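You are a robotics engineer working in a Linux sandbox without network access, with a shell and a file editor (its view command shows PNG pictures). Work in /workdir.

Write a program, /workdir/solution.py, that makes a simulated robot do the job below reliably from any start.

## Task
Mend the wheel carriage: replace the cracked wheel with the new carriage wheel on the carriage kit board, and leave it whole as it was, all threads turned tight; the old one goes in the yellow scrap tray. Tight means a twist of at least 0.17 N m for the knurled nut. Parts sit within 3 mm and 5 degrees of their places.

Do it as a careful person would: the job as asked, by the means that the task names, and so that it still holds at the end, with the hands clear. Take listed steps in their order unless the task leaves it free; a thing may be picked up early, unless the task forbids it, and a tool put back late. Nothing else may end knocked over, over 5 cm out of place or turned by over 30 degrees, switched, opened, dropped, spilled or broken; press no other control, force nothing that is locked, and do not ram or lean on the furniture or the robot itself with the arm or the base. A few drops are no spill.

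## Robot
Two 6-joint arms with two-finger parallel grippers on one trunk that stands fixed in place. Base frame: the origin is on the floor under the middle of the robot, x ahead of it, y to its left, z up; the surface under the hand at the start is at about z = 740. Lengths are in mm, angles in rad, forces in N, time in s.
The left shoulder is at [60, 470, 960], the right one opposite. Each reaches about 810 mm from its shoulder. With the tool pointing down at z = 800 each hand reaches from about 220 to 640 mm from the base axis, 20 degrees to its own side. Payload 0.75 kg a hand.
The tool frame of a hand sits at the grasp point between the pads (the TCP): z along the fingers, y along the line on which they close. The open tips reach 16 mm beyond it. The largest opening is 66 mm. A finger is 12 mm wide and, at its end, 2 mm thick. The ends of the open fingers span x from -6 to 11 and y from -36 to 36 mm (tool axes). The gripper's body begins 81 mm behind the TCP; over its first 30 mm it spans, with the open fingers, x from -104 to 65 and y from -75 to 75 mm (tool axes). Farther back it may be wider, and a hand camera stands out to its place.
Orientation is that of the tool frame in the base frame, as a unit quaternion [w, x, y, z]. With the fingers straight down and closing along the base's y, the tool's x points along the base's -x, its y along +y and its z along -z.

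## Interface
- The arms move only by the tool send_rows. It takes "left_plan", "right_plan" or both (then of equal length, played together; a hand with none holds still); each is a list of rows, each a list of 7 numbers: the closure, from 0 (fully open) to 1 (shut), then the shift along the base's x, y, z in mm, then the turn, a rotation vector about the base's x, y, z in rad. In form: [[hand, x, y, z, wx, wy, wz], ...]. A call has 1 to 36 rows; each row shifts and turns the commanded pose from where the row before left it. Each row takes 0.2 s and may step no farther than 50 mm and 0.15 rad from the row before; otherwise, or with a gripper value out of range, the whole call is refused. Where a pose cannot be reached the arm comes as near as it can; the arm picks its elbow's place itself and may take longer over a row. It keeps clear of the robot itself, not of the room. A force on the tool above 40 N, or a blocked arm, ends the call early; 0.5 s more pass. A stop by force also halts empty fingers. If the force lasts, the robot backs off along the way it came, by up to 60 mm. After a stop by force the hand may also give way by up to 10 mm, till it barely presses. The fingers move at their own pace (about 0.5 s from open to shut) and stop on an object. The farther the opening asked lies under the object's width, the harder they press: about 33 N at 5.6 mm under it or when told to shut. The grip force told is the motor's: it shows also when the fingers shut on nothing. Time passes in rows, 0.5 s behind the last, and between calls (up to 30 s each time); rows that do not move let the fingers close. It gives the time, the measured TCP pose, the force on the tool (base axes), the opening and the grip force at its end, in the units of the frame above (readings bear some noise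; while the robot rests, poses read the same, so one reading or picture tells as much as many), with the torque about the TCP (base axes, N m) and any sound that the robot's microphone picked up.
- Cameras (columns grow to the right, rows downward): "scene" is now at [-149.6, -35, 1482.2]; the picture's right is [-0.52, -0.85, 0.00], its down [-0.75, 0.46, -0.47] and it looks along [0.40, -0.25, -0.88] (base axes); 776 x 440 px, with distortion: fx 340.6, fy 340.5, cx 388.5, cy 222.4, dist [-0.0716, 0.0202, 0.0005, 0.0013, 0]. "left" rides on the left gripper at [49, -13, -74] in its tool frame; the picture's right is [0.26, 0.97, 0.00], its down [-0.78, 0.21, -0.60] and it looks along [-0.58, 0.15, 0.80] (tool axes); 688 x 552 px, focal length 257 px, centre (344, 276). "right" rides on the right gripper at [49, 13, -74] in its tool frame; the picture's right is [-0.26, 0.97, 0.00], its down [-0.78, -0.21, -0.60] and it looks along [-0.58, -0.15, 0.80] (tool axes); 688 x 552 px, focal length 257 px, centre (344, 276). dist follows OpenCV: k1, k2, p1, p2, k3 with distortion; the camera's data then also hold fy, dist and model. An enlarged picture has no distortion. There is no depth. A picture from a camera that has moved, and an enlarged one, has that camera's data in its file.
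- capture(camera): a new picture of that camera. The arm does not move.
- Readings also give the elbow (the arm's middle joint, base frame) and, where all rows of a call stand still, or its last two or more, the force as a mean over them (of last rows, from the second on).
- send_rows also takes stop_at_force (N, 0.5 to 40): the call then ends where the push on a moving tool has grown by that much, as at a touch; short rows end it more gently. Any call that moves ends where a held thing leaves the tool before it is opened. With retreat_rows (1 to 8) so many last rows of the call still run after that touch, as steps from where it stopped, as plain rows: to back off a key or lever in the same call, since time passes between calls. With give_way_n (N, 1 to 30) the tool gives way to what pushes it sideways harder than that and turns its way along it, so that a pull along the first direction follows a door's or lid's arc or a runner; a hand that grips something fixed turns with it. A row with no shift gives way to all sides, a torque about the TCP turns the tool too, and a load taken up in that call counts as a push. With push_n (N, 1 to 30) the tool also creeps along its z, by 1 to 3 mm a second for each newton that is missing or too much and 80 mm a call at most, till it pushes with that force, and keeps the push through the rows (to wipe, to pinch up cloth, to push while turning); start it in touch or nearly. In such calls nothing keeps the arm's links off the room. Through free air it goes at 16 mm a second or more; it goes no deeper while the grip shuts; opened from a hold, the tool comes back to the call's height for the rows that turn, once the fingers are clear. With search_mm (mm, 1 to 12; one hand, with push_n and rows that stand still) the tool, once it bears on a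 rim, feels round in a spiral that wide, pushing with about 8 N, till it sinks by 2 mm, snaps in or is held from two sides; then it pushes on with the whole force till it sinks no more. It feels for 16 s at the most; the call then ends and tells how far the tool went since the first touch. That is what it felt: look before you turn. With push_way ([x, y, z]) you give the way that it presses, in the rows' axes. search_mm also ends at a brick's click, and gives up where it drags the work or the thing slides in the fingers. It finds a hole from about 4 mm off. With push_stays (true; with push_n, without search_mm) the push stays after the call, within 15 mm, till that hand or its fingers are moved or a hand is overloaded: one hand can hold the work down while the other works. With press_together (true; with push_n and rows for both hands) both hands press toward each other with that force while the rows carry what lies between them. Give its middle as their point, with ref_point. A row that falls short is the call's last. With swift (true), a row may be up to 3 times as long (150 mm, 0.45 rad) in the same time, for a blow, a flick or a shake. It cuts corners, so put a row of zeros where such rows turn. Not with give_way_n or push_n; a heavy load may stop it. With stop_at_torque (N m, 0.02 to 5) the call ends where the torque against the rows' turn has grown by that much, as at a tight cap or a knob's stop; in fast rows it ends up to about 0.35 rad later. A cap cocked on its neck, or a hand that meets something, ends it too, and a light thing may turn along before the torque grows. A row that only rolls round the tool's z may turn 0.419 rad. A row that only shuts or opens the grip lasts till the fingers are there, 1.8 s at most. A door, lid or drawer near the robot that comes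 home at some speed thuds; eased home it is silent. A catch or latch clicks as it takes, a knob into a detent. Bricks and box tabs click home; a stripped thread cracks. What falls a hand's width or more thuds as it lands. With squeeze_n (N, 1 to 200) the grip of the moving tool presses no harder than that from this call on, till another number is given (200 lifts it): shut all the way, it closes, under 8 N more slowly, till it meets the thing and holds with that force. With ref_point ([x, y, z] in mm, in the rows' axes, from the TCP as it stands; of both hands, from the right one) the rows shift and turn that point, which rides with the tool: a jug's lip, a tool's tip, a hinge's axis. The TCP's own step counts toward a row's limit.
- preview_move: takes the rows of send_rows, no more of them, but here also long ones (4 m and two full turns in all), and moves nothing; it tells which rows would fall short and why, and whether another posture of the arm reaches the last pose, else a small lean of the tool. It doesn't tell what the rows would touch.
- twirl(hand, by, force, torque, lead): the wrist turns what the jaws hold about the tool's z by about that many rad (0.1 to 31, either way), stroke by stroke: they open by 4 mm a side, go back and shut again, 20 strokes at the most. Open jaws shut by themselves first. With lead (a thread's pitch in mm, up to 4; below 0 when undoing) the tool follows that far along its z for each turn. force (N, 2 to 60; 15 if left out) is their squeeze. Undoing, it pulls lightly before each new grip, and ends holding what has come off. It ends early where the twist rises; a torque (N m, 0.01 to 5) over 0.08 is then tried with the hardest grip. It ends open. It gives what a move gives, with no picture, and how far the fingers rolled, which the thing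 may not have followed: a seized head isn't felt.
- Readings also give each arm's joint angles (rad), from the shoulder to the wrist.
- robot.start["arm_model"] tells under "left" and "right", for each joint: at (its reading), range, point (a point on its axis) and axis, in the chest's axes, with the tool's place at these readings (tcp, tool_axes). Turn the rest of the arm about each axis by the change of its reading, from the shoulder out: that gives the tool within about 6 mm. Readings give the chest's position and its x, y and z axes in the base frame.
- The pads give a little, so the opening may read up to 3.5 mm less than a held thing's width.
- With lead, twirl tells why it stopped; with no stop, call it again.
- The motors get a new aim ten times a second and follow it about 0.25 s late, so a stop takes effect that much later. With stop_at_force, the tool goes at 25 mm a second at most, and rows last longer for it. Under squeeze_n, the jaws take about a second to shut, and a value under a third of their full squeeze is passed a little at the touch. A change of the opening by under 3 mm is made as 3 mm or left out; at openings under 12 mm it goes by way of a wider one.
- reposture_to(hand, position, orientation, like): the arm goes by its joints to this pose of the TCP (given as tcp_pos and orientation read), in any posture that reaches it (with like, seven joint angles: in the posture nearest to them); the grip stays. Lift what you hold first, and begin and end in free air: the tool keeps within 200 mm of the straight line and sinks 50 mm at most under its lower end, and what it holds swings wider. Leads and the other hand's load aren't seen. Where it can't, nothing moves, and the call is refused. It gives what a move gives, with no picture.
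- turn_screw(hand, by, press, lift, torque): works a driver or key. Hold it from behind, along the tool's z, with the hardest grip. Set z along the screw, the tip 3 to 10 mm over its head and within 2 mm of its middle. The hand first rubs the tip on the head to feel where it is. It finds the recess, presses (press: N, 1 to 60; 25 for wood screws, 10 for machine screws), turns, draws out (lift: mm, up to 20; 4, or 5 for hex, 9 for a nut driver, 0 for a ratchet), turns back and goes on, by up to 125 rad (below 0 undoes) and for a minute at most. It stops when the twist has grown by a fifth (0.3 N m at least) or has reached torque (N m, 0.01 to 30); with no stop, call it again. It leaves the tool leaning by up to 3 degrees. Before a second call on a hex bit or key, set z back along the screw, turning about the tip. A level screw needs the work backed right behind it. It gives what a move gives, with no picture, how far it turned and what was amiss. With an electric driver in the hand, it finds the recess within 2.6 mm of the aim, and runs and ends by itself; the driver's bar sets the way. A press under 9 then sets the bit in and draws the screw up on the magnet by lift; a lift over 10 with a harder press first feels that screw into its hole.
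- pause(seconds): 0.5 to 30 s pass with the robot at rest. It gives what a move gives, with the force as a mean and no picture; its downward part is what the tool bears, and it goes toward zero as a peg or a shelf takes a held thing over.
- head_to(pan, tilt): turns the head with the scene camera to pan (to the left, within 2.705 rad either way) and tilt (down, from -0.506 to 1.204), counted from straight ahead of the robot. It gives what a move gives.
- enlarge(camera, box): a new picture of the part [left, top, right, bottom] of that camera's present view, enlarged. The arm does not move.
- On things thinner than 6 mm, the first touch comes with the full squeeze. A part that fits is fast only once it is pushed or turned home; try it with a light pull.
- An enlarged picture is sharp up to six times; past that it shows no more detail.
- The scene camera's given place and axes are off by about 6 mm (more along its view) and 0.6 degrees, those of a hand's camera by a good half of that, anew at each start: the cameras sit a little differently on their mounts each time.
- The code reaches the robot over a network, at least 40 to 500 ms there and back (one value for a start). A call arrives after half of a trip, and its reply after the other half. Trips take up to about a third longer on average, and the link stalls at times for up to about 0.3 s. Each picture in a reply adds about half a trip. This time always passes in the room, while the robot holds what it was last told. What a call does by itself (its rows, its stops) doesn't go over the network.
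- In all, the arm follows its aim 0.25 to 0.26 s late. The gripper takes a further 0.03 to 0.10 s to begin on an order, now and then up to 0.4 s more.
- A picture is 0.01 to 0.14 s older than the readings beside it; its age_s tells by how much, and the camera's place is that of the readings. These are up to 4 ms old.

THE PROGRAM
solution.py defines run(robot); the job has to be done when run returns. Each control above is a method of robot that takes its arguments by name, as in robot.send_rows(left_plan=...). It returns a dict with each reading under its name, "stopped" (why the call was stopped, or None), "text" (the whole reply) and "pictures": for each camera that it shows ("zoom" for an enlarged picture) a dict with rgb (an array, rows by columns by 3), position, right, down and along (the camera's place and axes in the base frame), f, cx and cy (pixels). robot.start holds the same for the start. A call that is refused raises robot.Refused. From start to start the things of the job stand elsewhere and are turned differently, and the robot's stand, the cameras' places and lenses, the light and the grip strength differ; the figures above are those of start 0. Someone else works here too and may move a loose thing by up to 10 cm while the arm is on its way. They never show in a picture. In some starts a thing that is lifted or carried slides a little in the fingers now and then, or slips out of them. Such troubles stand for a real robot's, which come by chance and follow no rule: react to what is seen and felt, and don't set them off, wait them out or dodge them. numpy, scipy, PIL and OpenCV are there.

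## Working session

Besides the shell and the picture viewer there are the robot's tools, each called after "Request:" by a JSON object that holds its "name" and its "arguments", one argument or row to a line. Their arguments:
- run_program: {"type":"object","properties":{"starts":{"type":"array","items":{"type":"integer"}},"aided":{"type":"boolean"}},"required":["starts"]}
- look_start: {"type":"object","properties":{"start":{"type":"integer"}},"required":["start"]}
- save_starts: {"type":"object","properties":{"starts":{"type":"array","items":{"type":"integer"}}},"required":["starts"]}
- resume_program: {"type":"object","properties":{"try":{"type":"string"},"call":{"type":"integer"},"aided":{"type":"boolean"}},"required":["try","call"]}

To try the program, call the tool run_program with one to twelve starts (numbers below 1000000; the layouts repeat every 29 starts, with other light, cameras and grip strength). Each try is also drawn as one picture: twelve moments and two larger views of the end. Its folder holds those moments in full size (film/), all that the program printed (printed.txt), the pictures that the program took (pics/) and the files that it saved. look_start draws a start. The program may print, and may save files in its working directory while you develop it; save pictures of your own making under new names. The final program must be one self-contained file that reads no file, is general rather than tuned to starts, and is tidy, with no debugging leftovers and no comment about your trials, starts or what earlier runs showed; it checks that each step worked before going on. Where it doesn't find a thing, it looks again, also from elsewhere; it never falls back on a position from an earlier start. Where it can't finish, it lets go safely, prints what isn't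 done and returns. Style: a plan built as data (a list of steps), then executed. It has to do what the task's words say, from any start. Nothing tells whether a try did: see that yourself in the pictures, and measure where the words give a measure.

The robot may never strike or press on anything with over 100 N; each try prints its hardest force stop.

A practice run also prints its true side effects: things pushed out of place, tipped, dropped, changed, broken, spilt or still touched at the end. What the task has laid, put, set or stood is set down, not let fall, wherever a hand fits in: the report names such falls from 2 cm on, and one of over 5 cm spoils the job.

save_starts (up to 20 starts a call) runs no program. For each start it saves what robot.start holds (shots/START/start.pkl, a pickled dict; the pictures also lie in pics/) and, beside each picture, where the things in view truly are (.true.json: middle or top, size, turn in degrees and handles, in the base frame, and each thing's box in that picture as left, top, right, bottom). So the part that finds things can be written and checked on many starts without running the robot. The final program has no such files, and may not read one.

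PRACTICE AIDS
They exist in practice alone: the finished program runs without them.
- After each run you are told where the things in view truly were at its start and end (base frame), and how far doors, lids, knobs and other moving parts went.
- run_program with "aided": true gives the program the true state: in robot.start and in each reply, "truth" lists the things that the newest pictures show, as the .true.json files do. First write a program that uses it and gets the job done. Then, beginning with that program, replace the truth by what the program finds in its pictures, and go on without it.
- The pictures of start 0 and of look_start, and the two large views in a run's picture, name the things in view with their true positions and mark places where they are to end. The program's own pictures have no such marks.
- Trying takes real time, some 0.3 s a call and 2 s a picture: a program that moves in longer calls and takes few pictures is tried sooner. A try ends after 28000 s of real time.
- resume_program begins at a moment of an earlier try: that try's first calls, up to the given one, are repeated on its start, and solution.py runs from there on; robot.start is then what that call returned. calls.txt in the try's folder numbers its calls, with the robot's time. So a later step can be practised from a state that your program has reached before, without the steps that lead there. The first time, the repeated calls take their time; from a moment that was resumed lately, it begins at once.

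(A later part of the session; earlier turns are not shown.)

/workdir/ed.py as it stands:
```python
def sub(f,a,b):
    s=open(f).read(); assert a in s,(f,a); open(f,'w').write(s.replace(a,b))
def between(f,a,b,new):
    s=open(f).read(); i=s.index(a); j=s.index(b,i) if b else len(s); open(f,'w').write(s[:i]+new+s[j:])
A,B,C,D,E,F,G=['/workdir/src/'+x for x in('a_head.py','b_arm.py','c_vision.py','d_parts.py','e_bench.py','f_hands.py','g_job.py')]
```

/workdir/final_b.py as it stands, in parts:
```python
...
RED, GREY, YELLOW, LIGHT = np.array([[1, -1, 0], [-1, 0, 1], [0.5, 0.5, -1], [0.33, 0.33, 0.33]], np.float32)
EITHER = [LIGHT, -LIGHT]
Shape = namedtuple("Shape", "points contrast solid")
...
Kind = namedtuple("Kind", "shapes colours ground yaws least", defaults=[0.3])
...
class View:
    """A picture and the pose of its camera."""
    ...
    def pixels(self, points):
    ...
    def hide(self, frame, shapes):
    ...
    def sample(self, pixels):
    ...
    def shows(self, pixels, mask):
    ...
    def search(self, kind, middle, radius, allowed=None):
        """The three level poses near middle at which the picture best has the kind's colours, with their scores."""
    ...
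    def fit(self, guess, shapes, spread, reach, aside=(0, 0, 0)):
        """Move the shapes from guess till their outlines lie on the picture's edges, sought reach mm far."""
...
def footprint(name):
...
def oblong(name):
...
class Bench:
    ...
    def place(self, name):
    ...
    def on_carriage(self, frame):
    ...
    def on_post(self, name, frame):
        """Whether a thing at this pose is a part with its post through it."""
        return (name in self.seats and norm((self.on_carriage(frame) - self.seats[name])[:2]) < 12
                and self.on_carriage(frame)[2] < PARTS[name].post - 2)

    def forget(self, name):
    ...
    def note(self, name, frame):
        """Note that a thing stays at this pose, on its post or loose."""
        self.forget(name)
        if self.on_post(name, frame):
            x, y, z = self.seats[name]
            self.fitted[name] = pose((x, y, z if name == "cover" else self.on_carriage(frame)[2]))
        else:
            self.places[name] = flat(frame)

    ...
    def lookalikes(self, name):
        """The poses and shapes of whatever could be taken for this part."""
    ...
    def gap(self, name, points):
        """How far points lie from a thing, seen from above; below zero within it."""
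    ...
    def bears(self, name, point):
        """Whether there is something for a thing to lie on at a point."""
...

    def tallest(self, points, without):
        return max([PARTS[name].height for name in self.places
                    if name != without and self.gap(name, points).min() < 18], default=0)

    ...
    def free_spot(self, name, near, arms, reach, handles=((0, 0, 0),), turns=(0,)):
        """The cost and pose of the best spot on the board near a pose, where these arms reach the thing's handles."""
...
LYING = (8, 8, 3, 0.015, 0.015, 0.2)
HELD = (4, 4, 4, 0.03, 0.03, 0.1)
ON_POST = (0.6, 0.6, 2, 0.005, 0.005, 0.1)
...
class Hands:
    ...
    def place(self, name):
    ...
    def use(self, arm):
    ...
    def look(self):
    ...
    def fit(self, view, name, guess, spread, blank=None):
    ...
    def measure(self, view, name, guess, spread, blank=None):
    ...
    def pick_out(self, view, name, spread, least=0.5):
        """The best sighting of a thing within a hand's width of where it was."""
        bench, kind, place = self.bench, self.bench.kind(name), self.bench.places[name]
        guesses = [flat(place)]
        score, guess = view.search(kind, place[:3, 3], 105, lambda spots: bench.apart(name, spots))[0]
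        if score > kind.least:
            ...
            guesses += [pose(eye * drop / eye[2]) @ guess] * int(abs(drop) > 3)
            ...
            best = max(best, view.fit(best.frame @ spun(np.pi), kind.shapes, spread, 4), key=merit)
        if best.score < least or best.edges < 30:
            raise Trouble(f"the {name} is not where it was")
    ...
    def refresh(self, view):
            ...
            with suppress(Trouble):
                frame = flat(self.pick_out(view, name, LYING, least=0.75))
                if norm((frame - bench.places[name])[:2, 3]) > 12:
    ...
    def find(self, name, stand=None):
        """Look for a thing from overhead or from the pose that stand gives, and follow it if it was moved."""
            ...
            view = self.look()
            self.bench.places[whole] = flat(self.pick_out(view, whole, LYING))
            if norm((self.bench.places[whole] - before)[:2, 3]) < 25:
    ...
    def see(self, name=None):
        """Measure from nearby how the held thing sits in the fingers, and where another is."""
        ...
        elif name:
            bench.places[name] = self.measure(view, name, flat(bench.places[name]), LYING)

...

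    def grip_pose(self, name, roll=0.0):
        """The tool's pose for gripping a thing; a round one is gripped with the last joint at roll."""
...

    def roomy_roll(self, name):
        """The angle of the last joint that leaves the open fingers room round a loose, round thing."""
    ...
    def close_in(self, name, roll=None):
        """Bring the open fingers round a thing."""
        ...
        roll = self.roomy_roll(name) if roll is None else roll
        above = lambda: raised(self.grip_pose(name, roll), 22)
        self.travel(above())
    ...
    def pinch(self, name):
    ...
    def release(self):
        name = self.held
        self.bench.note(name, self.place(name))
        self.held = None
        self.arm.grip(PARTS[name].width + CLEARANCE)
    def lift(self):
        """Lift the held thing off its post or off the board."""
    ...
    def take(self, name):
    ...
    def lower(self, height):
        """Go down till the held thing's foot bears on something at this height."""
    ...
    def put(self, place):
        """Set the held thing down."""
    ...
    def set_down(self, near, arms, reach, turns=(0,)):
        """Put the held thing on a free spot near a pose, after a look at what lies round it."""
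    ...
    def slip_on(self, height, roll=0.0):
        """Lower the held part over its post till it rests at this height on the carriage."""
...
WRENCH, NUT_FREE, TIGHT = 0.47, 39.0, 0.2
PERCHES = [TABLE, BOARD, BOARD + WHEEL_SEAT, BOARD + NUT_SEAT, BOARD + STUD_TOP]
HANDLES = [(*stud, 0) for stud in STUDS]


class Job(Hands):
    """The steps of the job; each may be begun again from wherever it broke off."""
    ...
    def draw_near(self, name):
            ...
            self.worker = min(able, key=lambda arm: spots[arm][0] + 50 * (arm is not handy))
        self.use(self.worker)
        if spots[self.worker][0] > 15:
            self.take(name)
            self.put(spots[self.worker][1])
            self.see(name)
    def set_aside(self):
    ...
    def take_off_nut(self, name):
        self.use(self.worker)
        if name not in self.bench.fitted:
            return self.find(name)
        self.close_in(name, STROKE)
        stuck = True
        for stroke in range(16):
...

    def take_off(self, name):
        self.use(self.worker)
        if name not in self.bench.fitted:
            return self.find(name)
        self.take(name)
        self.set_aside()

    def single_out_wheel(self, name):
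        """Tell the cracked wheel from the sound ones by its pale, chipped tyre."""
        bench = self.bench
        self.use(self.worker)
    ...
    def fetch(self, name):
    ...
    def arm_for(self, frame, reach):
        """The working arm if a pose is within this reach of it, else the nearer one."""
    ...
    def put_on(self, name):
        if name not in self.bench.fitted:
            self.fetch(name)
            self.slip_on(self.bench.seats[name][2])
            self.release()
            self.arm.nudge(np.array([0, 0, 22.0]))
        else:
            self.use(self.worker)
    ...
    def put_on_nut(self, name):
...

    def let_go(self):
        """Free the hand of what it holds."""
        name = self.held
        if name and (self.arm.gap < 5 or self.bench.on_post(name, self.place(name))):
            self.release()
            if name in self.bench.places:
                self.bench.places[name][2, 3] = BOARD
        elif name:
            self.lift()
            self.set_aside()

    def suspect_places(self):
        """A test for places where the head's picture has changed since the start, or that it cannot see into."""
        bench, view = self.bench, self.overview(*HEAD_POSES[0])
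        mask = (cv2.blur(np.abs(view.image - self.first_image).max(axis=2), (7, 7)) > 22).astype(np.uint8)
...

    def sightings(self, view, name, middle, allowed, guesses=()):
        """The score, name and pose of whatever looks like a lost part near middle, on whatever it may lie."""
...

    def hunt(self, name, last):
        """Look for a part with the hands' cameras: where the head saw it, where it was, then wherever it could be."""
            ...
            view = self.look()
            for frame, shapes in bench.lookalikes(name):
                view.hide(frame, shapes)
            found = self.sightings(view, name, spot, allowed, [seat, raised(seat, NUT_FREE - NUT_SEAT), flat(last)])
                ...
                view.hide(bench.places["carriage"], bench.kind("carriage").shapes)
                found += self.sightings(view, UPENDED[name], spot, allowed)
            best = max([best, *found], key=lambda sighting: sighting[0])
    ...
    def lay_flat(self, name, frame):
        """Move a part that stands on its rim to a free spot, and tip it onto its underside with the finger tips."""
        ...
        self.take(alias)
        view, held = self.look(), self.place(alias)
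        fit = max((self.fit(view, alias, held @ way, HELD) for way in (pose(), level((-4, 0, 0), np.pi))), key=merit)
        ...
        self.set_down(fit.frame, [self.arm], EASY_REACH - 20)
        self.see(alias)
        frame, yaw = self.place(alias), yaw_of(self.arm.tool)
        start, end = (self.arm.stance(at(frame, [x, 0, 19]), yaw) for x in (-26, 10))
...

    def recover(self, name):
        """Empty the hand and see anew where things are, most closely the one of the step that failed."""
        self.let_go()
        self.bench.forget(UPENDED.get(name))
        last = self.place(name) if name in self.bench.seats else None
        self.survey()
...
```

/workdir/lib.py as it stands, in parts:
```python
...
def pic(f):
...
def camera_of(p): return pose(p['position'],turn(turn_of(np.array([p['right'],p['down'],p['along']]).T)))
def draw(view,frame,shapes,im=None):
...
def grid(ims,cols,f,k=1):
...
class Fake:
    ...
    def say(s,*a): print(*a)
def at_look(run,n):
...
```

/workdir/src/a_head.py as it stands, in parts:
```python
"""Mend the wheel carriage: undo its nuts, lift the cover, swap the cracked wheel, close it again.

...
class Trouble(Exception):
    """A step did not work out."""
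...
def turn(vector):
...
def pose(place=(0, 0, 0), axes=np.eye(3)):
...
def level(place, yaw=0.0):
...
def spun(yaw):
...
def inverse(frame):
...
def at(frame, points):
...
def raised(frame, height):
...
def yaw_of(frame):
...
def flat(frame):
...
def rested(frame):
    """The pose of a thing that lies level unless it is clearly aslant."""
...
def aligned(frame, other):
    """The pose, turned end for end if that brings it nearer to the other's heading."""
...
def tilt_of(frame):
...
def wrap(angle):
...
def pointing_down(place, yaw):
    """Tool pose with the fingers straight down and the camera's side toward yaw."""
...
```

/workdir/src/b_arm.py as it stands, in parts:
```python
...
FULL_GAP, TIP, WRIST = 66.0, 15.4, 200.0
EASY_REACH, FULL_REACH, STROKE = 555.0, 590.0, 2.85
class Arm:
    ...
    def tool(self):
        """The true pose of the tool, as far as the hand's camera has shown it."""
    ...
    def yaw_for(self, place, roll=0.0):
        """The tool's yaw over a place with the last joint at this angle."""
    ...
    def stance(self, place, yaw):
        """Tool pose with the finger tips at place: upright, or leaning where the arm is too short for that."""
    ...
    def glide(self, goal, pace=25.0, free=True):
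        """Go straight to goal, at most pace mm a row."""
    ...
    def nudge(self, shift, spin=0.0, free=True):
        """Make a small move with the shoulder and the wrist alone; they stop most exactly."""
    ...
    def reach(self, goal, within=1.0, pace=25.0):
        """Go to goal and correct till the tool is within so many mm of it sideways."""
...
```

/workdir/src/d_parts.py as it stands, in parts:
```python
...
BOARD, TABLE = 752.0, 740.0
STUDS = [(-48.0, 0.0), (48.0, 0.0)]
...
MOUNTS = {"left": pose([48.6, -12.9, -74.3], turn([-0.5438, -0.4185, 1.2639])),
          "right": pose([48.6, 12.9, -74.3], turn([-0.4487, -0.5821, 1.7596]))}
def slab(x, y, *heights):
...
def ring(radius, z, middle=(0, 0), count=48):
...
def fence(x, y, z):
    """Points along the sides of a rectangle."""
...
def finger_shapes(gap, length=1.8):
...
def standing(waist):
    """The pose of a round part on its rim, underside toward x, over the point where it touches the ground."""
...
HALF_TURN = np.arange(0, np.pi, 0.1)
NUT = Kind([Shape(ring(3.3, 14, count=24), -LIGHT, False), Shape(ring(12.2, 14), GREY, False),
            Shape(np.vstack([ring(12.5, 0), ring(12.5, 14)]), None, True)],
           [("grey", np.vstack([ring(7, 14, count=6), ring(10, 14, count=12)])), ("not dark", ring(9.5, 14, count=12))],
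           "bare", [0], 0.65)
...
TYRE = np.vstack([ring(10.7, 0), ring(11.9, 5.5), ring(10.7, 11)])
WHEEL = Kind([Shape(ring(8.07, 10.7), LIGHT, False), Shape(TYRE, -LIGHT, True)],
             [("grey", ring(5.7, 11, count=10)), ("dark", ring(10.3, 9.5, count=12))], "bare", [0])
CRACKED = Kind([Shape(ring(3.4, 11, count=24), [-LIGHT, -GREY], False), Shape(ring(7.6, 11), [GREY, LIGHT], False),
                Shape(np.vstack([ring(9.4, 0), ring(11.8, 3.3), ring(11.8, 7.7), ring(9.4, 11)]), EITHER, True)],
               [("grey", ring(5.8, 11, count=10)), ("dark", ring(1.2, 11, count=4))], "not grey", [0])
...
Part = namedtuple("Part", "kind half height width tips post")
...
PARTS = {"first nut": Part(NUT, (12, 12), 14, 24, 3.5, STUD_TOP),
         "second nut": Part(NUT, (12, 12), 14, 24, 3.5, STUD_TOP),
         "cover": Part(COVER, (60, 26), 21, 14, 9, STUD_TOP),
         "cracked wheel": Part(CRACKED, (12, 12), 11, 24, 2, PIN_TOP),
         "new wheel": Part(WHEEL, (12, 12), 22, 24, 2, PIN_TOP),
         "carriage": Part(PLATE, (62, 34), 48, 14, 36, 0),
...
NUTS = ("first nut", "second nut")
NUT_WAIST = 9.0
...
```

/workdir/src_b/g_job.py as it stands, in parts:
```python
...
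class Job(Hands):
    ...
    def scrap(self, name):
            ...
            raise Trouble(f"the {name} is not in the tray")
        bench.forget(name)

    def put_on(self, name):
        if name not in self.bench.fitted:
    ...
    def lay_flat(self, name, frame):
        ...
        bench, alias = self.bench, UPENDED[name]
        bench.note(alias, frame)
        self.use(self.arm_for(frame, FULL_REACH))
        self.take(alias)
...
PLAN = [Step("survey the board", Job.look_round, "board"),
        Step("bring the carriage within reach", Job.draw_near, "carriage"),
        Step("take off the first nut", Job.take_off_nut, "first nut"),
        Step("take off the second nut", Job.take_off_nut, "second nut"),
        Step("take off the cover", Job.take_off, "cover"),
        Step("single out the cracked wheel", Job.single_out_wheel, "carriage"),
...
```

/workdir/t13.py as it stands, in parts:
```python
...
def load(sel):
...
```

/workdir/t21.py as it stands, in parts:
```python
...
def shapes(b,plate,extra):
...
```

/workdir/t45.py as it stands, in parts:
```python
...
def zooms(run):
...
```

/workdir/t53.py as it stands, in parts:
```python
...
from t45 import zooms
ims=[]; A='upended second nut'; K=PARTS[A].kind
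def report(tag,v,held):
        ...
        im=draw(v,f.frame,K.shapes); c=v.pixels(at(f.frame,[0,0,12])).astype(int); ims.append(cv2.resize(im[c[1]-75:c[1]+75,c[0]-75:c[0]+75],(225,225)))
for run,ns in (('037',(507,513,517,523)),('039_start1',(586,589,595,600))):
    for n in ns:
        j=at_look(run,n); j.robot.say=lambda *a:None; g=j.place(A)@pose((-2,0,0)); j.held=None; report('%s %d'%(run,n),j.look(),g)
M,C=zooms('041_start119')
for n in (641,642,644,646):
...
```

View /workdir/v/a.png

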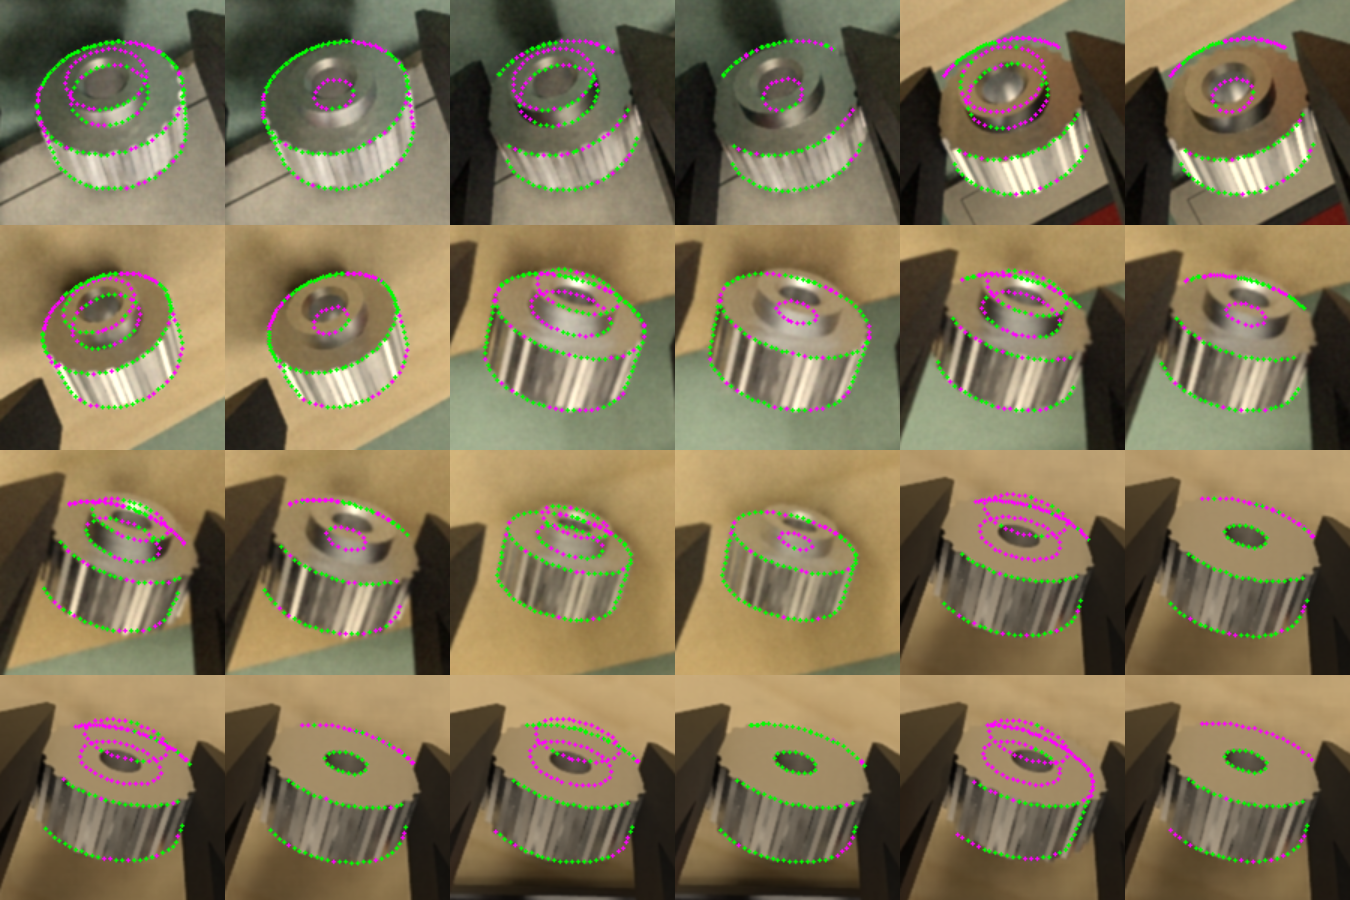

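```bash
cd /workdir && cat > p2.py <<'E'
from ed import *
between(D,'def standing(','HALF_TURN =','''def standing(waist):
    """The pose of a round part on its rim, underside toward x; its waist is the height of the rim's middle."""
    return pose((waist, 0, 12), turn([0, -np.pi / 2, 0]))


def on_rim(faces, body, waist, colour):
    """How a round part looks on its rim, from either end."""
    ends = [Shape(at(spun(yaw) @ standing(waist), face.points), EITHER, False) for yaw in (0, np.pi) for face in faces]
    crown = np.vstack([slab(2.5, 7, 21), slab(2.5, 2, 24)])
    return Kind([*ends, Shape(at(standing(waist), body), EITHER, True)], [(colour, crown)], "not " + colour,
                HALF_TURN[::3])


''')
between(D,'NUT_WAIST = 9.0',None,'''NUT_WAIST = 9.0
ON_RIM = {**dict.fromkeys(NUTS, on_rim(NUT.shapes[1:2], np.vstack([ring(12.2, 4), ring(12.2, 14)]), NUT_WAIST, "grey")),
          "cracked wheel": on_rim(CRACKED.shapes[:-1], CRACKED.shapes[-1].points, 5.5, "grey"),
          "new wheel": on_rim(WHEEL.shapes[:-1], TYRE, 5.5, "dark")}
UPENDED = {name: "upended " + name for name in ON_RIM}
PARTS.update({UPENDED[name]: Part(kind, (13, 12), 24, 24, 8, 0) for name, kind in ON_RIM.items()})


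def shows_top(view, nut):
    """Whether the face of a nut at this pose is its plain top, and not its underside, which has a collar."""
    spokes = np.stack([ring(radius, 14, count=36) for radius in np.arange(4.6, 10, 0.7)], axis=1)
    light = view.sample(view.pixels(at(nut, spokes))) @ LIGHT
    return np.percentile(np.abs(np.diff(light, 2)).max(axis=1), 70) < 0.14 * np.median(light)
''')
E
python3 p2.py && cat > t54.py <<'E'
from lib import *
from t45 import zooms
ims=[]
def report(tag,v,name,mid):
    out=[]
    for nm in (name,UPENDED[name]):
        kind=PARTS[nm].kind; kind=kind._replace(ground='not '+kind.colours[0][0])
        found=[(s,g) for z in (TABLE,BOARD) for s,g in v.search(kind,np.r_[mid[:2],z],40) if s>kind.least-0.15]
        fits=[v.fit(g@spun(y),kind.shapes,LYING,5) for s,g in found for y in (0,np.pi/2)[:1+oblong(nm)]]; fits=[f for f in fits if f.edges>30]
        b=max(fits,key=lambda f:f.score) if fits else None
        out.append('%s -> %s'%(np.round([s for s,g in found][:6],2),'%.2f/%d %s'%(b.score,b.edges,b.frame[:3,3].round()) if b else '-'))
    print(tag,'flat',out[0],'| rim',out[1])
    im=draw(v,b.frame,kind.shapes) if b else v.image[...,::-1].clip(0,255).astype(np.uint8); c=v.pixels(mid+[0,0,12]).astype(int).clip(70,[im.shape[1]-70,im.shape[0]-70]); im=cv2.resize(im[c[1]-70:c[1]+70,c[0]-70:c[0]+70],(250,250)); cv2.putText(im,tag,(4,18),0,.6,(0,255,255),2); ims.append(im)
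def raw(M,n):
    p=pic(M[n]); v=View(p,camera_of(p)); v.hide(v.frame@inverse(MOUNTS['left']),finger_shapes(35)); return v
def ground(v,u,w,z=764):
    d=v.frame[:3,:3]@np.r_[(np.array([u,w])-v.centre)/v.focal,1]; p=v.frame[:3,3]+d*(z-v.frame[2,3])/d[2]; return p-[0,0,12]
for run,ns in (('037',(494,)),('036',(432,510,526,582,603)),('039_start1',(569,581))):
    for n in ns:
        j=at_look(run,n); j.robot.say=lambda *a:None; report('%s %d'%(run,n),j.look(),'second nut',j.place('upended second nut')[:3,3])
M,C=zooms('041_start119')
for n,u,w in ((427,256,146),(429,244,242),(431,308,104),(626,422,174),(628,360,114),(630,352,182)):
    v=raw(M,n); report('119 %d'%n,v,'second nut',ground(v,u,w))
M,C=zooms('041_start120')
for n,u,w in ((267,352,192),(269,305,175)):
    v=raw(M,n); report('120 %d'%n,v,'cracked wheel',ground(v,u,w))
for n,u,w in ((267,362,314),(269,414,230)):
    v=raw(M,n); report('flat %d'%n,v,'second nut',ground(v,u,w))
grid(ims,6,'v/a.png')
E
python3 t54.py
```

```text
037 494 flat [] -> - | rim [0.58 0.34 0.22 0.58 0.32 0.2 ] -> 0.62/34 [594. -70. 752.]
036 432 flat [] -> - | rim [0.43 0.49 0.15] -> -
036 510 flat [] -> - | rim [0.63 0.58 0.57 0.5  0.5  0.5 ] -> -
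036 526 flat [] -> - | rim [0.46 0.45 0.22] -> -
036 582 flat [] -> - | rim [0.94 0.85 0.63 0.93 0.78 0.7 ] -> 0.47/31 [424. -51. 740.]
036 603 flat [] -> - | rim [0.49 0.2  0.47] -> -
039_start1 569 flat [0.66 0.62] -> - | rim [1.   0.51 0.38 0.97 0.61 0.61] -> -
039_start1 581 flat [0.66 0.62] -> - | rim [1.   0.48 0.39 0.96 0.57 0.45] -> -
119 427 flat [0.63 0.6  0.59 0.56] -> - | rim [1.   0.97 0.58 1.   0.95 0.48] -> 0.91/40 [452.  95. 752.]
119 429 flat [0.67 0.54 0.61 0.53] -> - | rim [1.   0.98 0.29 1.   0.96 0.29] -> 0.76/34 [480. 131. 752.]
119 431 flat [0.67 0.61] -> - | rim [0.98 0.45 0.24 0.97 0.35 0.24] -> 0.78/36 [455.  95. 753.]
119 626 flat [0.7  0.62] -> - | rim [0.97 0.44 0.22 0.95 0.29 0.27] -> -
119 628 flat [0.65 0.58] -> - | rim [0.95 0.36 0.25 0.95 0.25 0.25] -> 0.87/45 [451. 102. 753.]
119 630 flat [0.65 0.62] -> - | rim [0.97 0.51 0.22 0.95 0.32 0.25] -> -
120 267 flat [0.19 0.24] -> - | rim [0.85 0.62 0.5  0.84 0.68 0.53] -> -
120 269 flat [] -> - | rim [0.89 0.49 0.33 0.86 0.5  0.25] -> 0.53/31 [368. 158. 740.]
flat 267 flat [1. 1.] -> 1.00/48 [375. 159. 753.] | rim [0.96 0.55 0.35 1.   0.35 0.34] -> 0.47/32 [375. 161. 752.]
flat 269 flat [1. 1.] -> 1.00/52 [378. 159. 753.] | rim [0.97 0.39 0.33 0.97 0.48 0.45] -> -
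```

View /workdir/v/a.png

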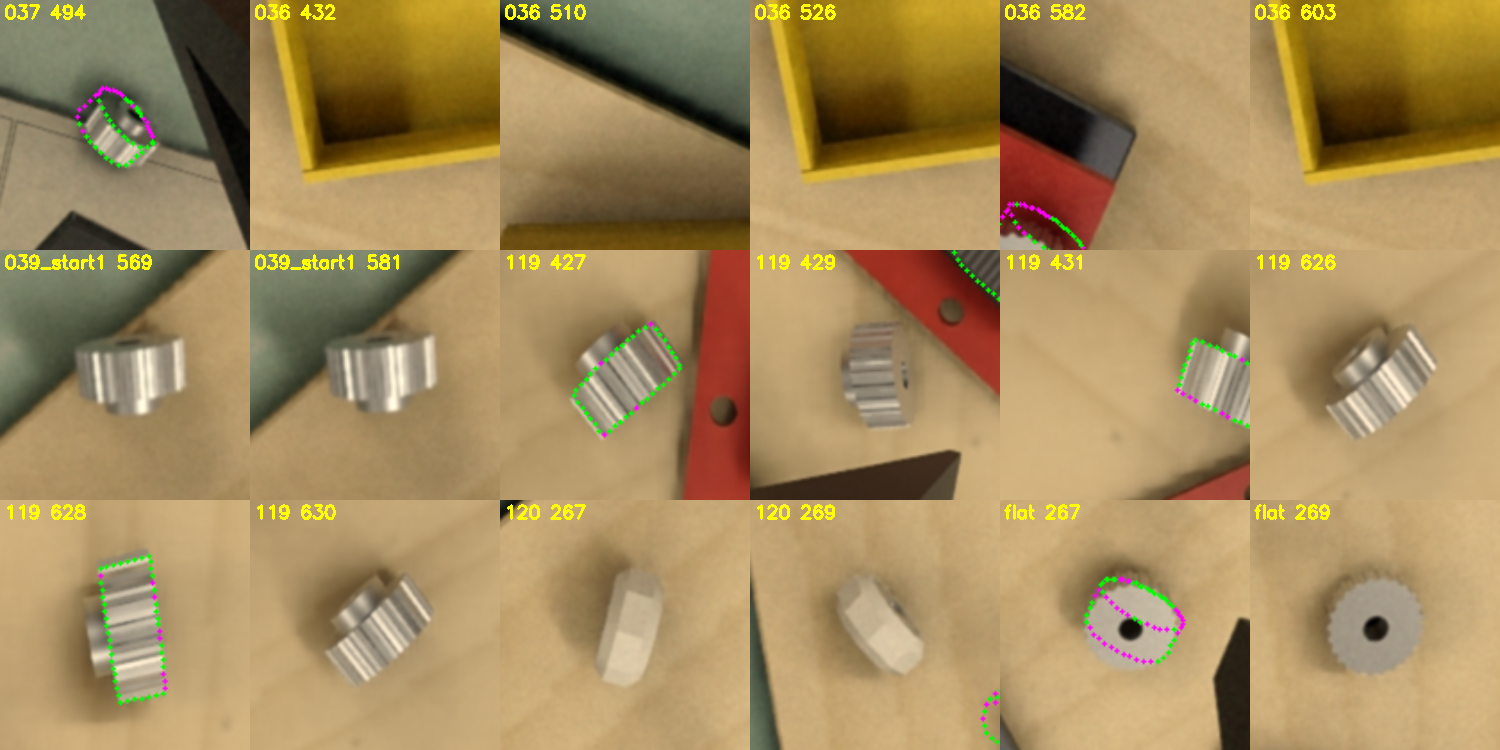

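```bash
cd /workdir && python3 - <<'E'
from ed import *
sub(D,'''Shape(at(standing(waist), body), EITHER, True)], [(colour, crown)], "not " + colour,
                HALF_TURN[::3])''','''Shape(at(standing(waist), body), [*EITHER, GREY], True)], [(colour, crown)], "not " + colour,
                HALF_TURN[::3])''')
sub('t54.py','f.edges>30','f.edges>12')
E
python3 t54.py | cut -d'|' -f2
```

```text
 rim [0.58 0.34 0.22 0.58 0.32 0.2 ] -> 0.62/34 [594. -70. 752.]
 rim [0.43 0.49 0.15] -> 0.31/17 [ 333. -280.  752.]
 rim [0.63 0.58 0.57 0.5  0.5  0.5 ] -> 0.31/13 [ 253. -317.  740.]
 rim [0.46 0.45 0.22] -> 0.31/16 [ 332. -280.  740.]
 rim [0.94 0.85 0.63 0.93 0.78 0.7 ] -> 0.56/23 [392. -58. 740.]
 rim [0.49 0.2  0.47] -> 0.29/15 [ 332. -280.  740.]
 rim [1.   0.51 0.38 0.97 0.61 0.61] -> 0.68/27 [362. 125. 740.]
 rim [1.   0.48 0.39 0.96 0.57 0.45] -> 0.68/28 [362. 125. 740.]
 rim [1.   0.97 0.58 1.   0.95 0.48] -> 0.98/43 [452.  95. 752.]
 rim [1.   0.98 0.29 1.   0.96 0.29] -> 0.80/36 [479. 130. 752.]
 rim [0.98 0.45 0.24 0.97 0.35 0.24] -> 0.96/44 [455.  95. 753.]
 rim [0.97 0.44 0.22 0.95 0.29 0.27] -> 0.61/27 [451.  98. 752.]
 rim [0.95 0.36 0.25 0.95 0.25 0.25] -> 1.00/52 [451. 102. 752.]
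 rim [0.97 0.51 0.22 0.95 0.32 0.25] -> 0.85/34 [455.  96. 740.]
 rim [0.85 0.62 0.5  0.84 0.68 0.53] -> 0.56/23 [328. 183. 752.]
 rim [0.89 0.49 0.33 0.86 0.5  0.25] -> 0.53/31 [368. 158. 740.]
 rim [0.96 0.55 0.35 1.   0.35 0.34] -> 0.56/19 [344. 120. 740.]
 rim [0.97 0.39 0.33 0.97 0.48 0.45] -> 0.39/14 [378. 151. 740.]
```

View /workdir/v/a.png

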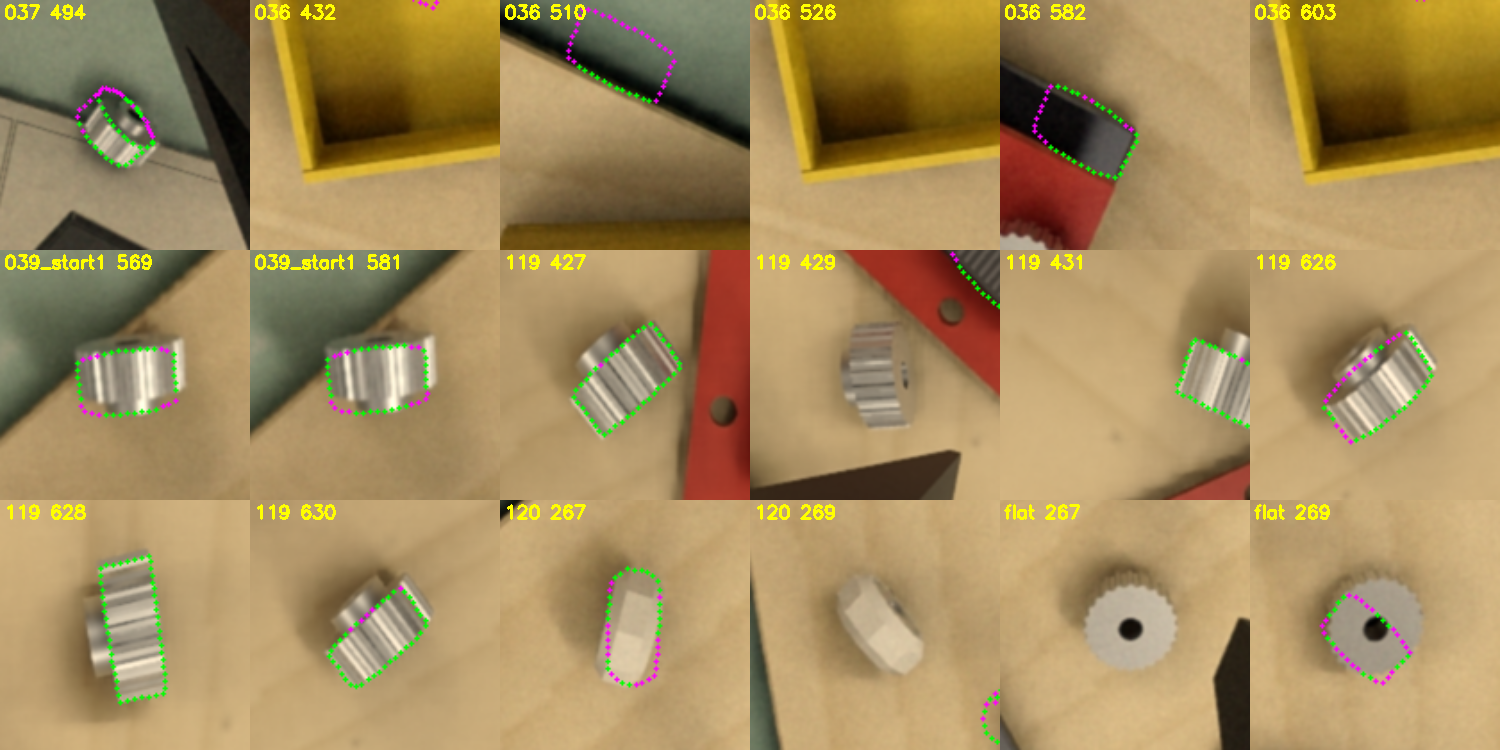

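```bash
cd /workdir && python3 - <<'E'
from ed import *
sub(D,'[*EITHER, GREY], True)]','[GREY, RED, 0.3 * LIGHT, -0.3 * LIGHT], True)]')
sub(D,'crown = np.vstack([slab(2.5, 7, 21), slab(2.5, 2, 24)])','crown = np.vstack([slab(2, 10, 18), slab(2, 7, 21), slab(2, 2, 24)])')
sub('t54.py',"for y in (0,np.pi/2)[:1+oblong(nm)]]","for y in (0,-0.4,0.4)[:1+2*oblong(nm)]]")
sub('t54.py',"np.r_[mid[:2],z],40)","np.r_[mid[:2],z],18)")
sub('t54.py',"for z in (TABLE,BOARD)","for z in (BOARD,)")
sub('t54.py',"'%.2f/%d %s'%(b.score,b.edges,b.frame[:3,3].round())","'%.2f/%d %s'%(b.score,b.edges,b.frame[:3,3].round())+tag")
E
python3 t54.py | cut -d'|' -f2
```

```text
 rim [0.53] -> 0.65/37 [595. -67. 752.]037 494
 rim [] -> -
 rim [0.5 0.5 0.5] -> 0.33/16 [ 250. -337.  752.]036 510
 rim [] -> -
 rim [0.88 0.42 0.18] -> 0.45/20 [389. -59. 752.]036 582
 rim [] -> -
 rim [0.89 0.37 0.3 ] -> 0.58/25 [359. 128. 752.]039_start1 569
 rim [0.91 0.36 0.3 ] -> 0.61/27 [359. 128. 752.]039_start1 581
 rim [0.9  0.4  0.29] -> 0.80/35 [452.  96. 752.]119 427
 rim [0.89 0.23 0.27] -> 0.66/47 [452.  98. 753.]119 429
 rim [0.79 0.23] -> 0.80/37 [455.  95. 754.]119 431
 rim [0.93 0.29 0.24] -> 0.56/25 [451. 100. 752.]119 626
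 rim [0.92 0.24 0.3 ] -> 0.87/46 [451. 103. 753.]119 628
 rim [0.92 0.29 0.25] -> 0.65/28 [453.  99. 752.]119 630
 rim [0.71 0.29 0.26] -> 1.00/41 [327. 183. 753.]120 267
 rim [0.71 0.31 0.25] -> 0.97/38 [329. 182. 752.]120 269
 rim [0.92 0.29 0.25] -> 0.49/18 [375. 164. 752.]flat 267
 rim [0.88 0.39 0.28] -> 0.37/26 [378. 160. 752.]flat 269
```

View /workdir/v/a.png

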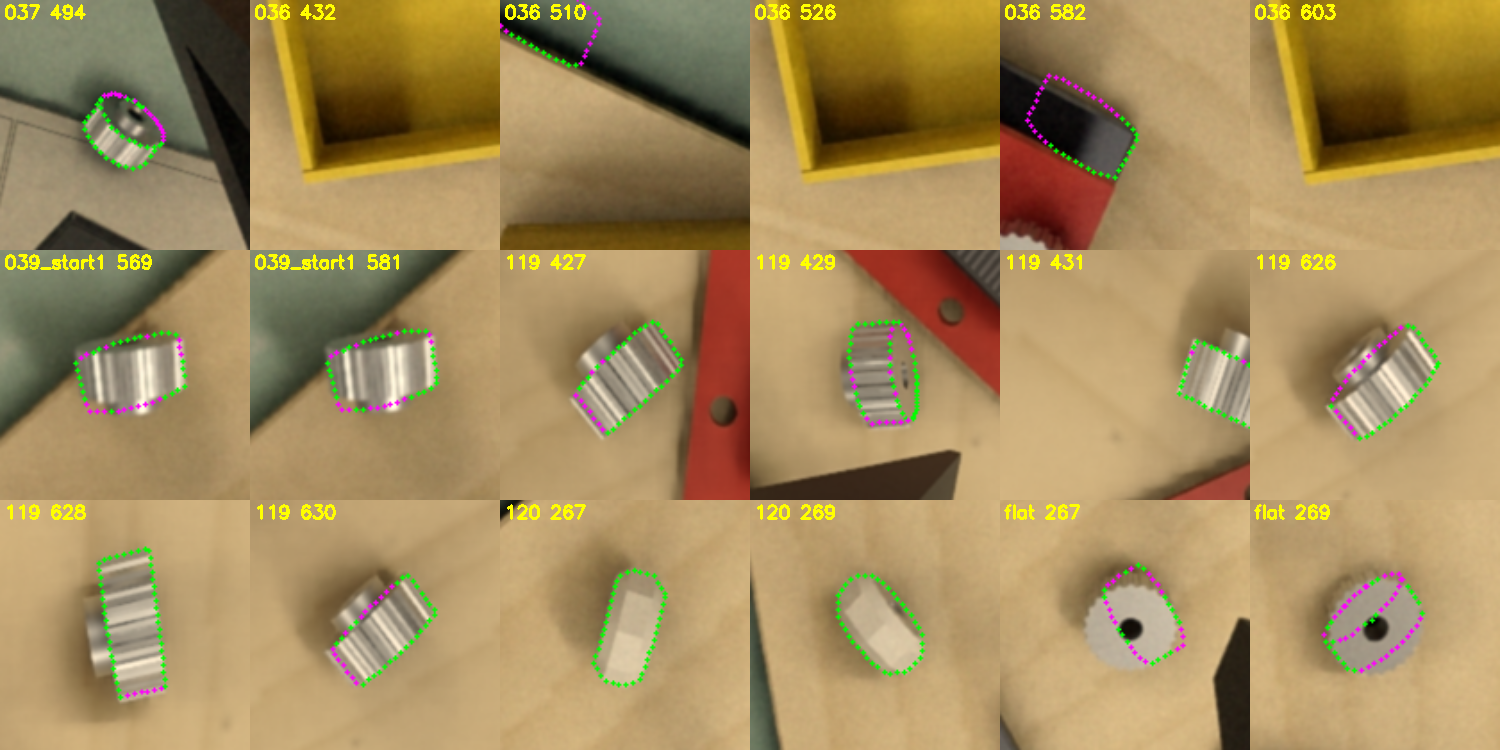

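```bash
cd /workdir && cat > p3.py <<'E'
from ed import *
between(D,'    return Kind([*ends,','HALF_TURN =','''    outline = Shape(at(standing(waist), body), [GREY, RED, 0.3 * LIGHT, -0.3 * LIGHT], True)
    return Kind([*ends, outline], [(colour, crown)], "not " + colour, HALF_TURN[::3])


''')
sub(D,'np.vstack([ring(12.2, 4), ring(12.2, 14)]), NUT_WAIST','np.vstack([ring(12.5, 4), ring(12.5, 14)]), NUT_WAIST')
# ---- bench
sub(E,'''                and self.on_carriage(frame)[2] < PARTS[name].post - 2)''','''                and self.on_carriage(frame)[2] < PARTS[name].post - 2 and tilt_of(rested(frame)) < 0.01)''')
sub(E,'''            self.places[name] = flat(frame)''','''            self.places[name] = rested(frame)''')
sub(E,'''    def tallest(self''','''    def lies_free(self, name):
        """Whether a loose part lies on nothing but the ground, and clear of the carriage."""
        place = self.places[name]
        return place[2, 3] < BOARD + 6 and self.gap("carriage", at(place, footprint(name))).min() > 8

    def tallest(self''')
# ---- hands
sub(F,'''HELD = (4''','''ASLANT = (8, 8, 6, 0.25, 0.25, 0.2)
HELD = (4''')
sub(F,'guesses = [flat(place)]','guesses = [rested(place)]')
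sub(F,'best.edges < 30','best.edges < 24')
sub(F,'frame = flat(self.pick_out(view, name, LYING, least=0.75))','frame = rested(self.pick_out(view, name, LYING, least=0.75))')
sub(F,'self.bench.places[whole] = flat(self.pick_out(view, whole, LYING))','self.bench.places[whole] = rested(self.pick_out(view, whole, LYING))')
sub(F,'self.measure(view, name, flat(bench.places[name]), LYING)','self.measure(view, name, rested(bench.places[name]), LYING)')
between(F,'    def grip_pose(','    def roomy_roll(','''    def grip_pose(self, name, roll=0.0, above=0.0):
        """The tool's pose for gripping a thing; a round one is gripped with the last joint at roll."""
        arm, place = self.arm, self.place(name)
        yaw = arm.yaw_for(place[:3, 3], roll)
        yaw += wrap(2 * (yaw_of(place) - yaw)) / 2 * oblong(name)
        tips, up = at(place, [0, 0, PARTS[name].tips]), rested(place)[:3, 2]
        return pose(tips + above * up, turn(np.cross([0, 0, 1], up))) @ pose(-tips) @ arm.stance(tips, yaw)

''')
sub(F,'above = lambda: raised(self.grip_pose(name, roll), 22)','above = lambda: self.grip_pose(name, roll, 22)')
sub(F,'self.bench.note(name, self.place(name))\n        self.held = None','self.bench.note(name, flat(self.place(name)))\n        self.held = None')
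# ---- job
sub(G,'''        self.use(self.worker)
        if name not in self.bench.fitted:
            return self.find(name)
        self.close_in(name, STROKE)''','''        if name not in self.bench.fitted:
            return self.take_off(name)
        self.use(self.worker)
        self.close_in(name, STROKE)''')
between(G,'    def take_off(self','    def single_out_wheel','''    def take_off(self, name):
        self.use(self.arm_for(self.place(name), FULL_REACH))
        if name not in self.bench.fitted:
            self.find(name)
            if self.bench.lies_free(name):
                return
        self.take(name)
        self.set_aside()

''')
sub(G,'''            self.fetch(name)
            self.slip_on(NUT_FREE, -STROKE)''','''            self.fetch(name)
            if not shows_top(self.look(), self.place(name)):
                self.turn_over(name)
                return self.put_on_nut(name)
            self.slip_on(NUT_FREE, -STROKE)''')
between(G,'    def let_go(self','    def suspect_places','''    def let_go(self):
        """Free the hand of what it holds; a round part that has rolled over between the pads is stood on its rim."""
        name = self.held
        if name and (self.arm.gap < 5 or self.bench.on_post(name, self.place(name))):
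            self.release()
            if name in self.bench.places:
                self.bench.places[name][2, 3] = BOARD
        elif name:
            if name in UPENDED and self.arm.gap < 17:
                self.held, self.grasp = UPENDED[name], pointing_down((0, 0, TIP + 10), np.pi / 2)
            self.lift()
            self.set_aside()

''')
between(G,'    def sightings(','    def hunt(','''    def sightings(self, view, name, middle, allowed, guesses):
        """The score, name and pose of whatever looks like a lost part near middle, on whatever it may lie."""
        bench, kind = self.bench, PARTS[name].kind
        kind = kind._replace(ground="not " + kind.colours[0][0])
        found = [guess for z in PERCHES for score, guess in view.search(kind, np.r_[middle[:2], z], 105, allowed)
                 if score > kind.least - 0.15]
        yaws, spread = ((0, np.pi), ASLANT) if name == "cover" else ((0, -0.4, 0.4)[:1 + 2 * oblong(name)], LYING)
        fits = [view.fit(guess @ spun(yaw), kind.shapes, spread, 6) for guess in (*guesses, *found) for yaw in yaws]
        fits = [fit for fit in fits if fit.edges >= 24 and (name == "cover" or bench.bears(name, fit.frame[:3, 3]))
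                and view.shows(view.pixels(at(fit.frame, kind.shapes[-1].points))[None], view.hidden).mean() > 0.85]
        self.robot.say('sight', name, middle.round(), [('%.2f/%d' % (f.score, f.edges), f.frame[:3, 3].round().tolist()) for f in sorted(fits, key=lambda f: f.score)[-2:]])
        return [(fit.score, name, fit.frame) for fit in fits]

''')
sub(G,'''            for frame, shapes in bench.lookalikes(name):
                view.hide(frame, shapes)''','''            for frame, shapes in bench.lookalikes(name) if name in UPENDED else ():
                view.hide(frame, shapes)''')
sub(G,'found += self.sightings(view, UPENDED[name], spot, allowed)','found += self.sightings(view, UPENDED[name], spot, allowed, [flat(last)])')
between(G,'        view, held = self.look(), self.place(alias)','        self.see(alias)\n        frame, yaw','''        facing = aligned(self.place(alias), self.arm.tool)
        if name in NUTS and shows_top(self.look(), facing @ spun(np.pi) @ standing(NUT_WAIST)):
            facing = facing @ spun(np.pi)
        self.robot.say('facing', facing[:3, 0] @ self.arm.tool[:3, 0])
        self.grasp = inverse(self.arm.tool) @ facing
        self.set_down(facing, [self.arm], EASY_REACH - 20)
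''')
sub(G,'''    def recover(self, name):''','''    def turn_over(self, name):
        """Right a held nut whose collar is up: the hand grips it leaning one way and stands it up leaning the other."""
        arm, bench = self.arm, self.bench

        def leaning(middle, roll, lean):
            axes = pointing_down(middle, arm.yaw_for(middle, roll))[:3, :3] @ turn([0, lean, 0])
            return pose(middle - axes @ PAD, axes)

        def room(spot, roll):
            return min(bench.room(at(leaning(spot + [0, 0, 6], roll, lean), PALM), name) for lean in LEANS)

        spots = [bench.free_spot(name, bench.places["carriage"] @ pose(aside), [arm], EASY_REACH - 30)[1][:3, 3]
                 for aside in ring(180, 0, count=12)]
        spot, roll = max(product(spots, (-1.5, 1.5)), key=lambda choice: room(*choice))
        self.robot.say('turn over', spot, roll, room(spot, roll))
        self.put(pose(spot))
        self.see(name)
        for above in (40, 15, 0, 0):
            arm.reach(raised(leaning(at(self.place(name), [0, 0, 10]), roll, LEANS[0]), above), 1.5, pace=15)
            self.see(name)
        self.pinch(name)
        bench.note(name, pose(spot))
        goal = leaning(spot + [0, 0, 13], roll, LEANS[1])
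        self.held, self.grasp = UPENDED[name], inverse(goal) @ level(spot, yaw_of(goal))
        arm.nudge(np.array([0, 0, 20.0]), free=False)
        arm.glide(raised(goal, 20))
        arm.reach(raised(goal, 7), 2.5)
        self.lower(BOARD)
        self.release()
        arm.nudge(np.array([0, 0, 30.0]))
        self.lay_flat(name, level(spot, yaw_of(goal)))

    def recover(self, name):''')
sub(G,'''        self.bench.forget(UPENDED.get(name))
''','''        if UPENDED.get(name) in self.bench.places:
            self.bench.note(name, self.bench.places.pop(UPENDED[name]))
''')
sub(G,'''HANDLES = [(*stud, 0) for stud in STUDS]
''','''HANDLES = [(*stud, 0) for stud in STUDS]
LEANS, PAD = (0.61, -0.75), np.array([3, 0, TIP - 3])
PALM = np.vstack([fence(85, 75, -81) - [20, 0, 0], fence(68, 35, -60), fence(20, 35, -25)])
''')
E
python3 p3.py && python3 - <<'E'
from lib import *
a=pointing_down([0,0,0],0)[:3,:3]
for l in LEANS:
    R=a@turn([0,l,0]); print(l,'tool z',R[:,2],'camera',R@([49,0,-74]-PAD),'lowest',(PALM-PAD)@R.T[:,2].min() if 0 else ((PALM-PAD)@R.T)[:,2].min())
print(pointing_down((0,0,25),np.pi/2))
s=pickle.load(open('shots/0/start.pkl','rb')); print(s['arm_model']['right']['range'])
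E
```

```text
0.61 tool z [ 0.57  0.   -0.82] camera [-11.79   0.    97.17] lowest 14.685439175915818
-0.75 tool z [-0.68  0.   -0.73] camera [92.55  0.   31.86] lowest 8.667754704947905
[[ 0.  1.  0.  0.]
 [ 1. -0.  0.  0.]
 [ 0.  0. -1. 25.]
 [ 0.  0.  0.  1.]]
[[-3.05433, 3.05433], [-1.81514, 1.22173], [0.0, 0.0], [0.03491, 3.10669], [-3.05433, 3.05433], [-1.8326, 2.19911], [-3.05433, 3.05433]]
```

```bash
cd /workdir && grep -c turn_over src/g_job.py && python3 - <<'E'
from ed import *
sub(G,'''                self.turn_over(name)
                return self.put_on_nut(name)
''','''                self.turn_over(name)
                raise Trouble(f"the {name} lay upside down")
''')
sub(G,'''        bench.note(name, pose(spot))
        goal =''','''        goal =''')
sub(G,'''        bench.note(alias, frame)
''','''        bench.forget(name)
        bench.note(alias, frame)
''')
E
cat > e52.py <<'E'

def before(job,i):
    if i==FIRST:
        job.bench.heading_known.add('carriage'); job.recover(PLAN[i].thing)
E
python3 mk.py e52.py 039_start7 trouble357 9 10
```

```text
2
runs/039_start7 resume at call 357
runs/039_start7/pics/004_zoom.png
```

Request:
{"name": "resume_program", "arguments": {
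  "try": "039_start7",
  "call": 357,
  "aided": true
}}

```text
start 7: the program ran to its end; ended at 851 s after 200 calls; force stops 0; side effects: none; picture: runs/042_start7/film.png
truly, at the start (base frame, mm): carriage plate middle [465.0, -54.0, 776.0], turned -59.0 degrees; carriage wheel middle [366.0, -160.0, 766.0], turned -93.0 degrees; carriage cover middle [465.0, -54.0, 789.0], turned -59.0 degrees; knurled nut middle [439.0, -14.0, 792.0], turned -59.0 degrees; knurled nut middle [490.0, -95.0, 792.0], turned -59.0 degrees; cracked wheel middle [448.0, -64.0, 772.0], turned -59.0 degrees; yellow scrap tray top [304.0, -29.0, 756.0], turned -30.0 degrees; scrap tray middle [304.0, -29.0, 765.0], turned -30.0 degrees; carriage kit board middle [412.0, -22.0, 752.0], turned -93.0 degrees; leaflet middle [709.0, -150.0, 873.0], turned -94.0 degrees
truly, at the end (base frame, mm): carriage plate middle [436.0, -96.0, 776.0], turned -57.0 degrees; carriage wheel middle [420.0, -106.0, 772.0], turned 134.0 degrees; carriage cover middle [436.0, -96.0, 789.0], turned -57.0 degrees; knurled nut middle [356.0, -257.0, 759.0], turned -67.0 degrees; knurled nut middle [477.0, -204.0, 759.0], turned -107.0 degrees; cracked wheel middle [301.0, -34.0, 761.0], turned -41.0 degrees; yellow scrap tray top [304.0, -29.0, 756.0], turned -30.0 degrees; scrap tray middle [304.0, -29.0, 765.0], turned -30.0 degrees
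Trying to put the first nut back: row 2 steps farther than a row can; nothing moved
Trying to put the first nut back: row 2 steps farther than a row can; nothing moved
Trying to put the first nut back: row 2 steps farther than a row can; nothing moved
Trying to put the first nut back: row 2 steps farther than a row can; nothing moved
Trying to put the first nut back: row 2 steps farther than a row can; nothing moved
Trying to put the first nut back: row 2 steps farther than a row can; nothing moved
```

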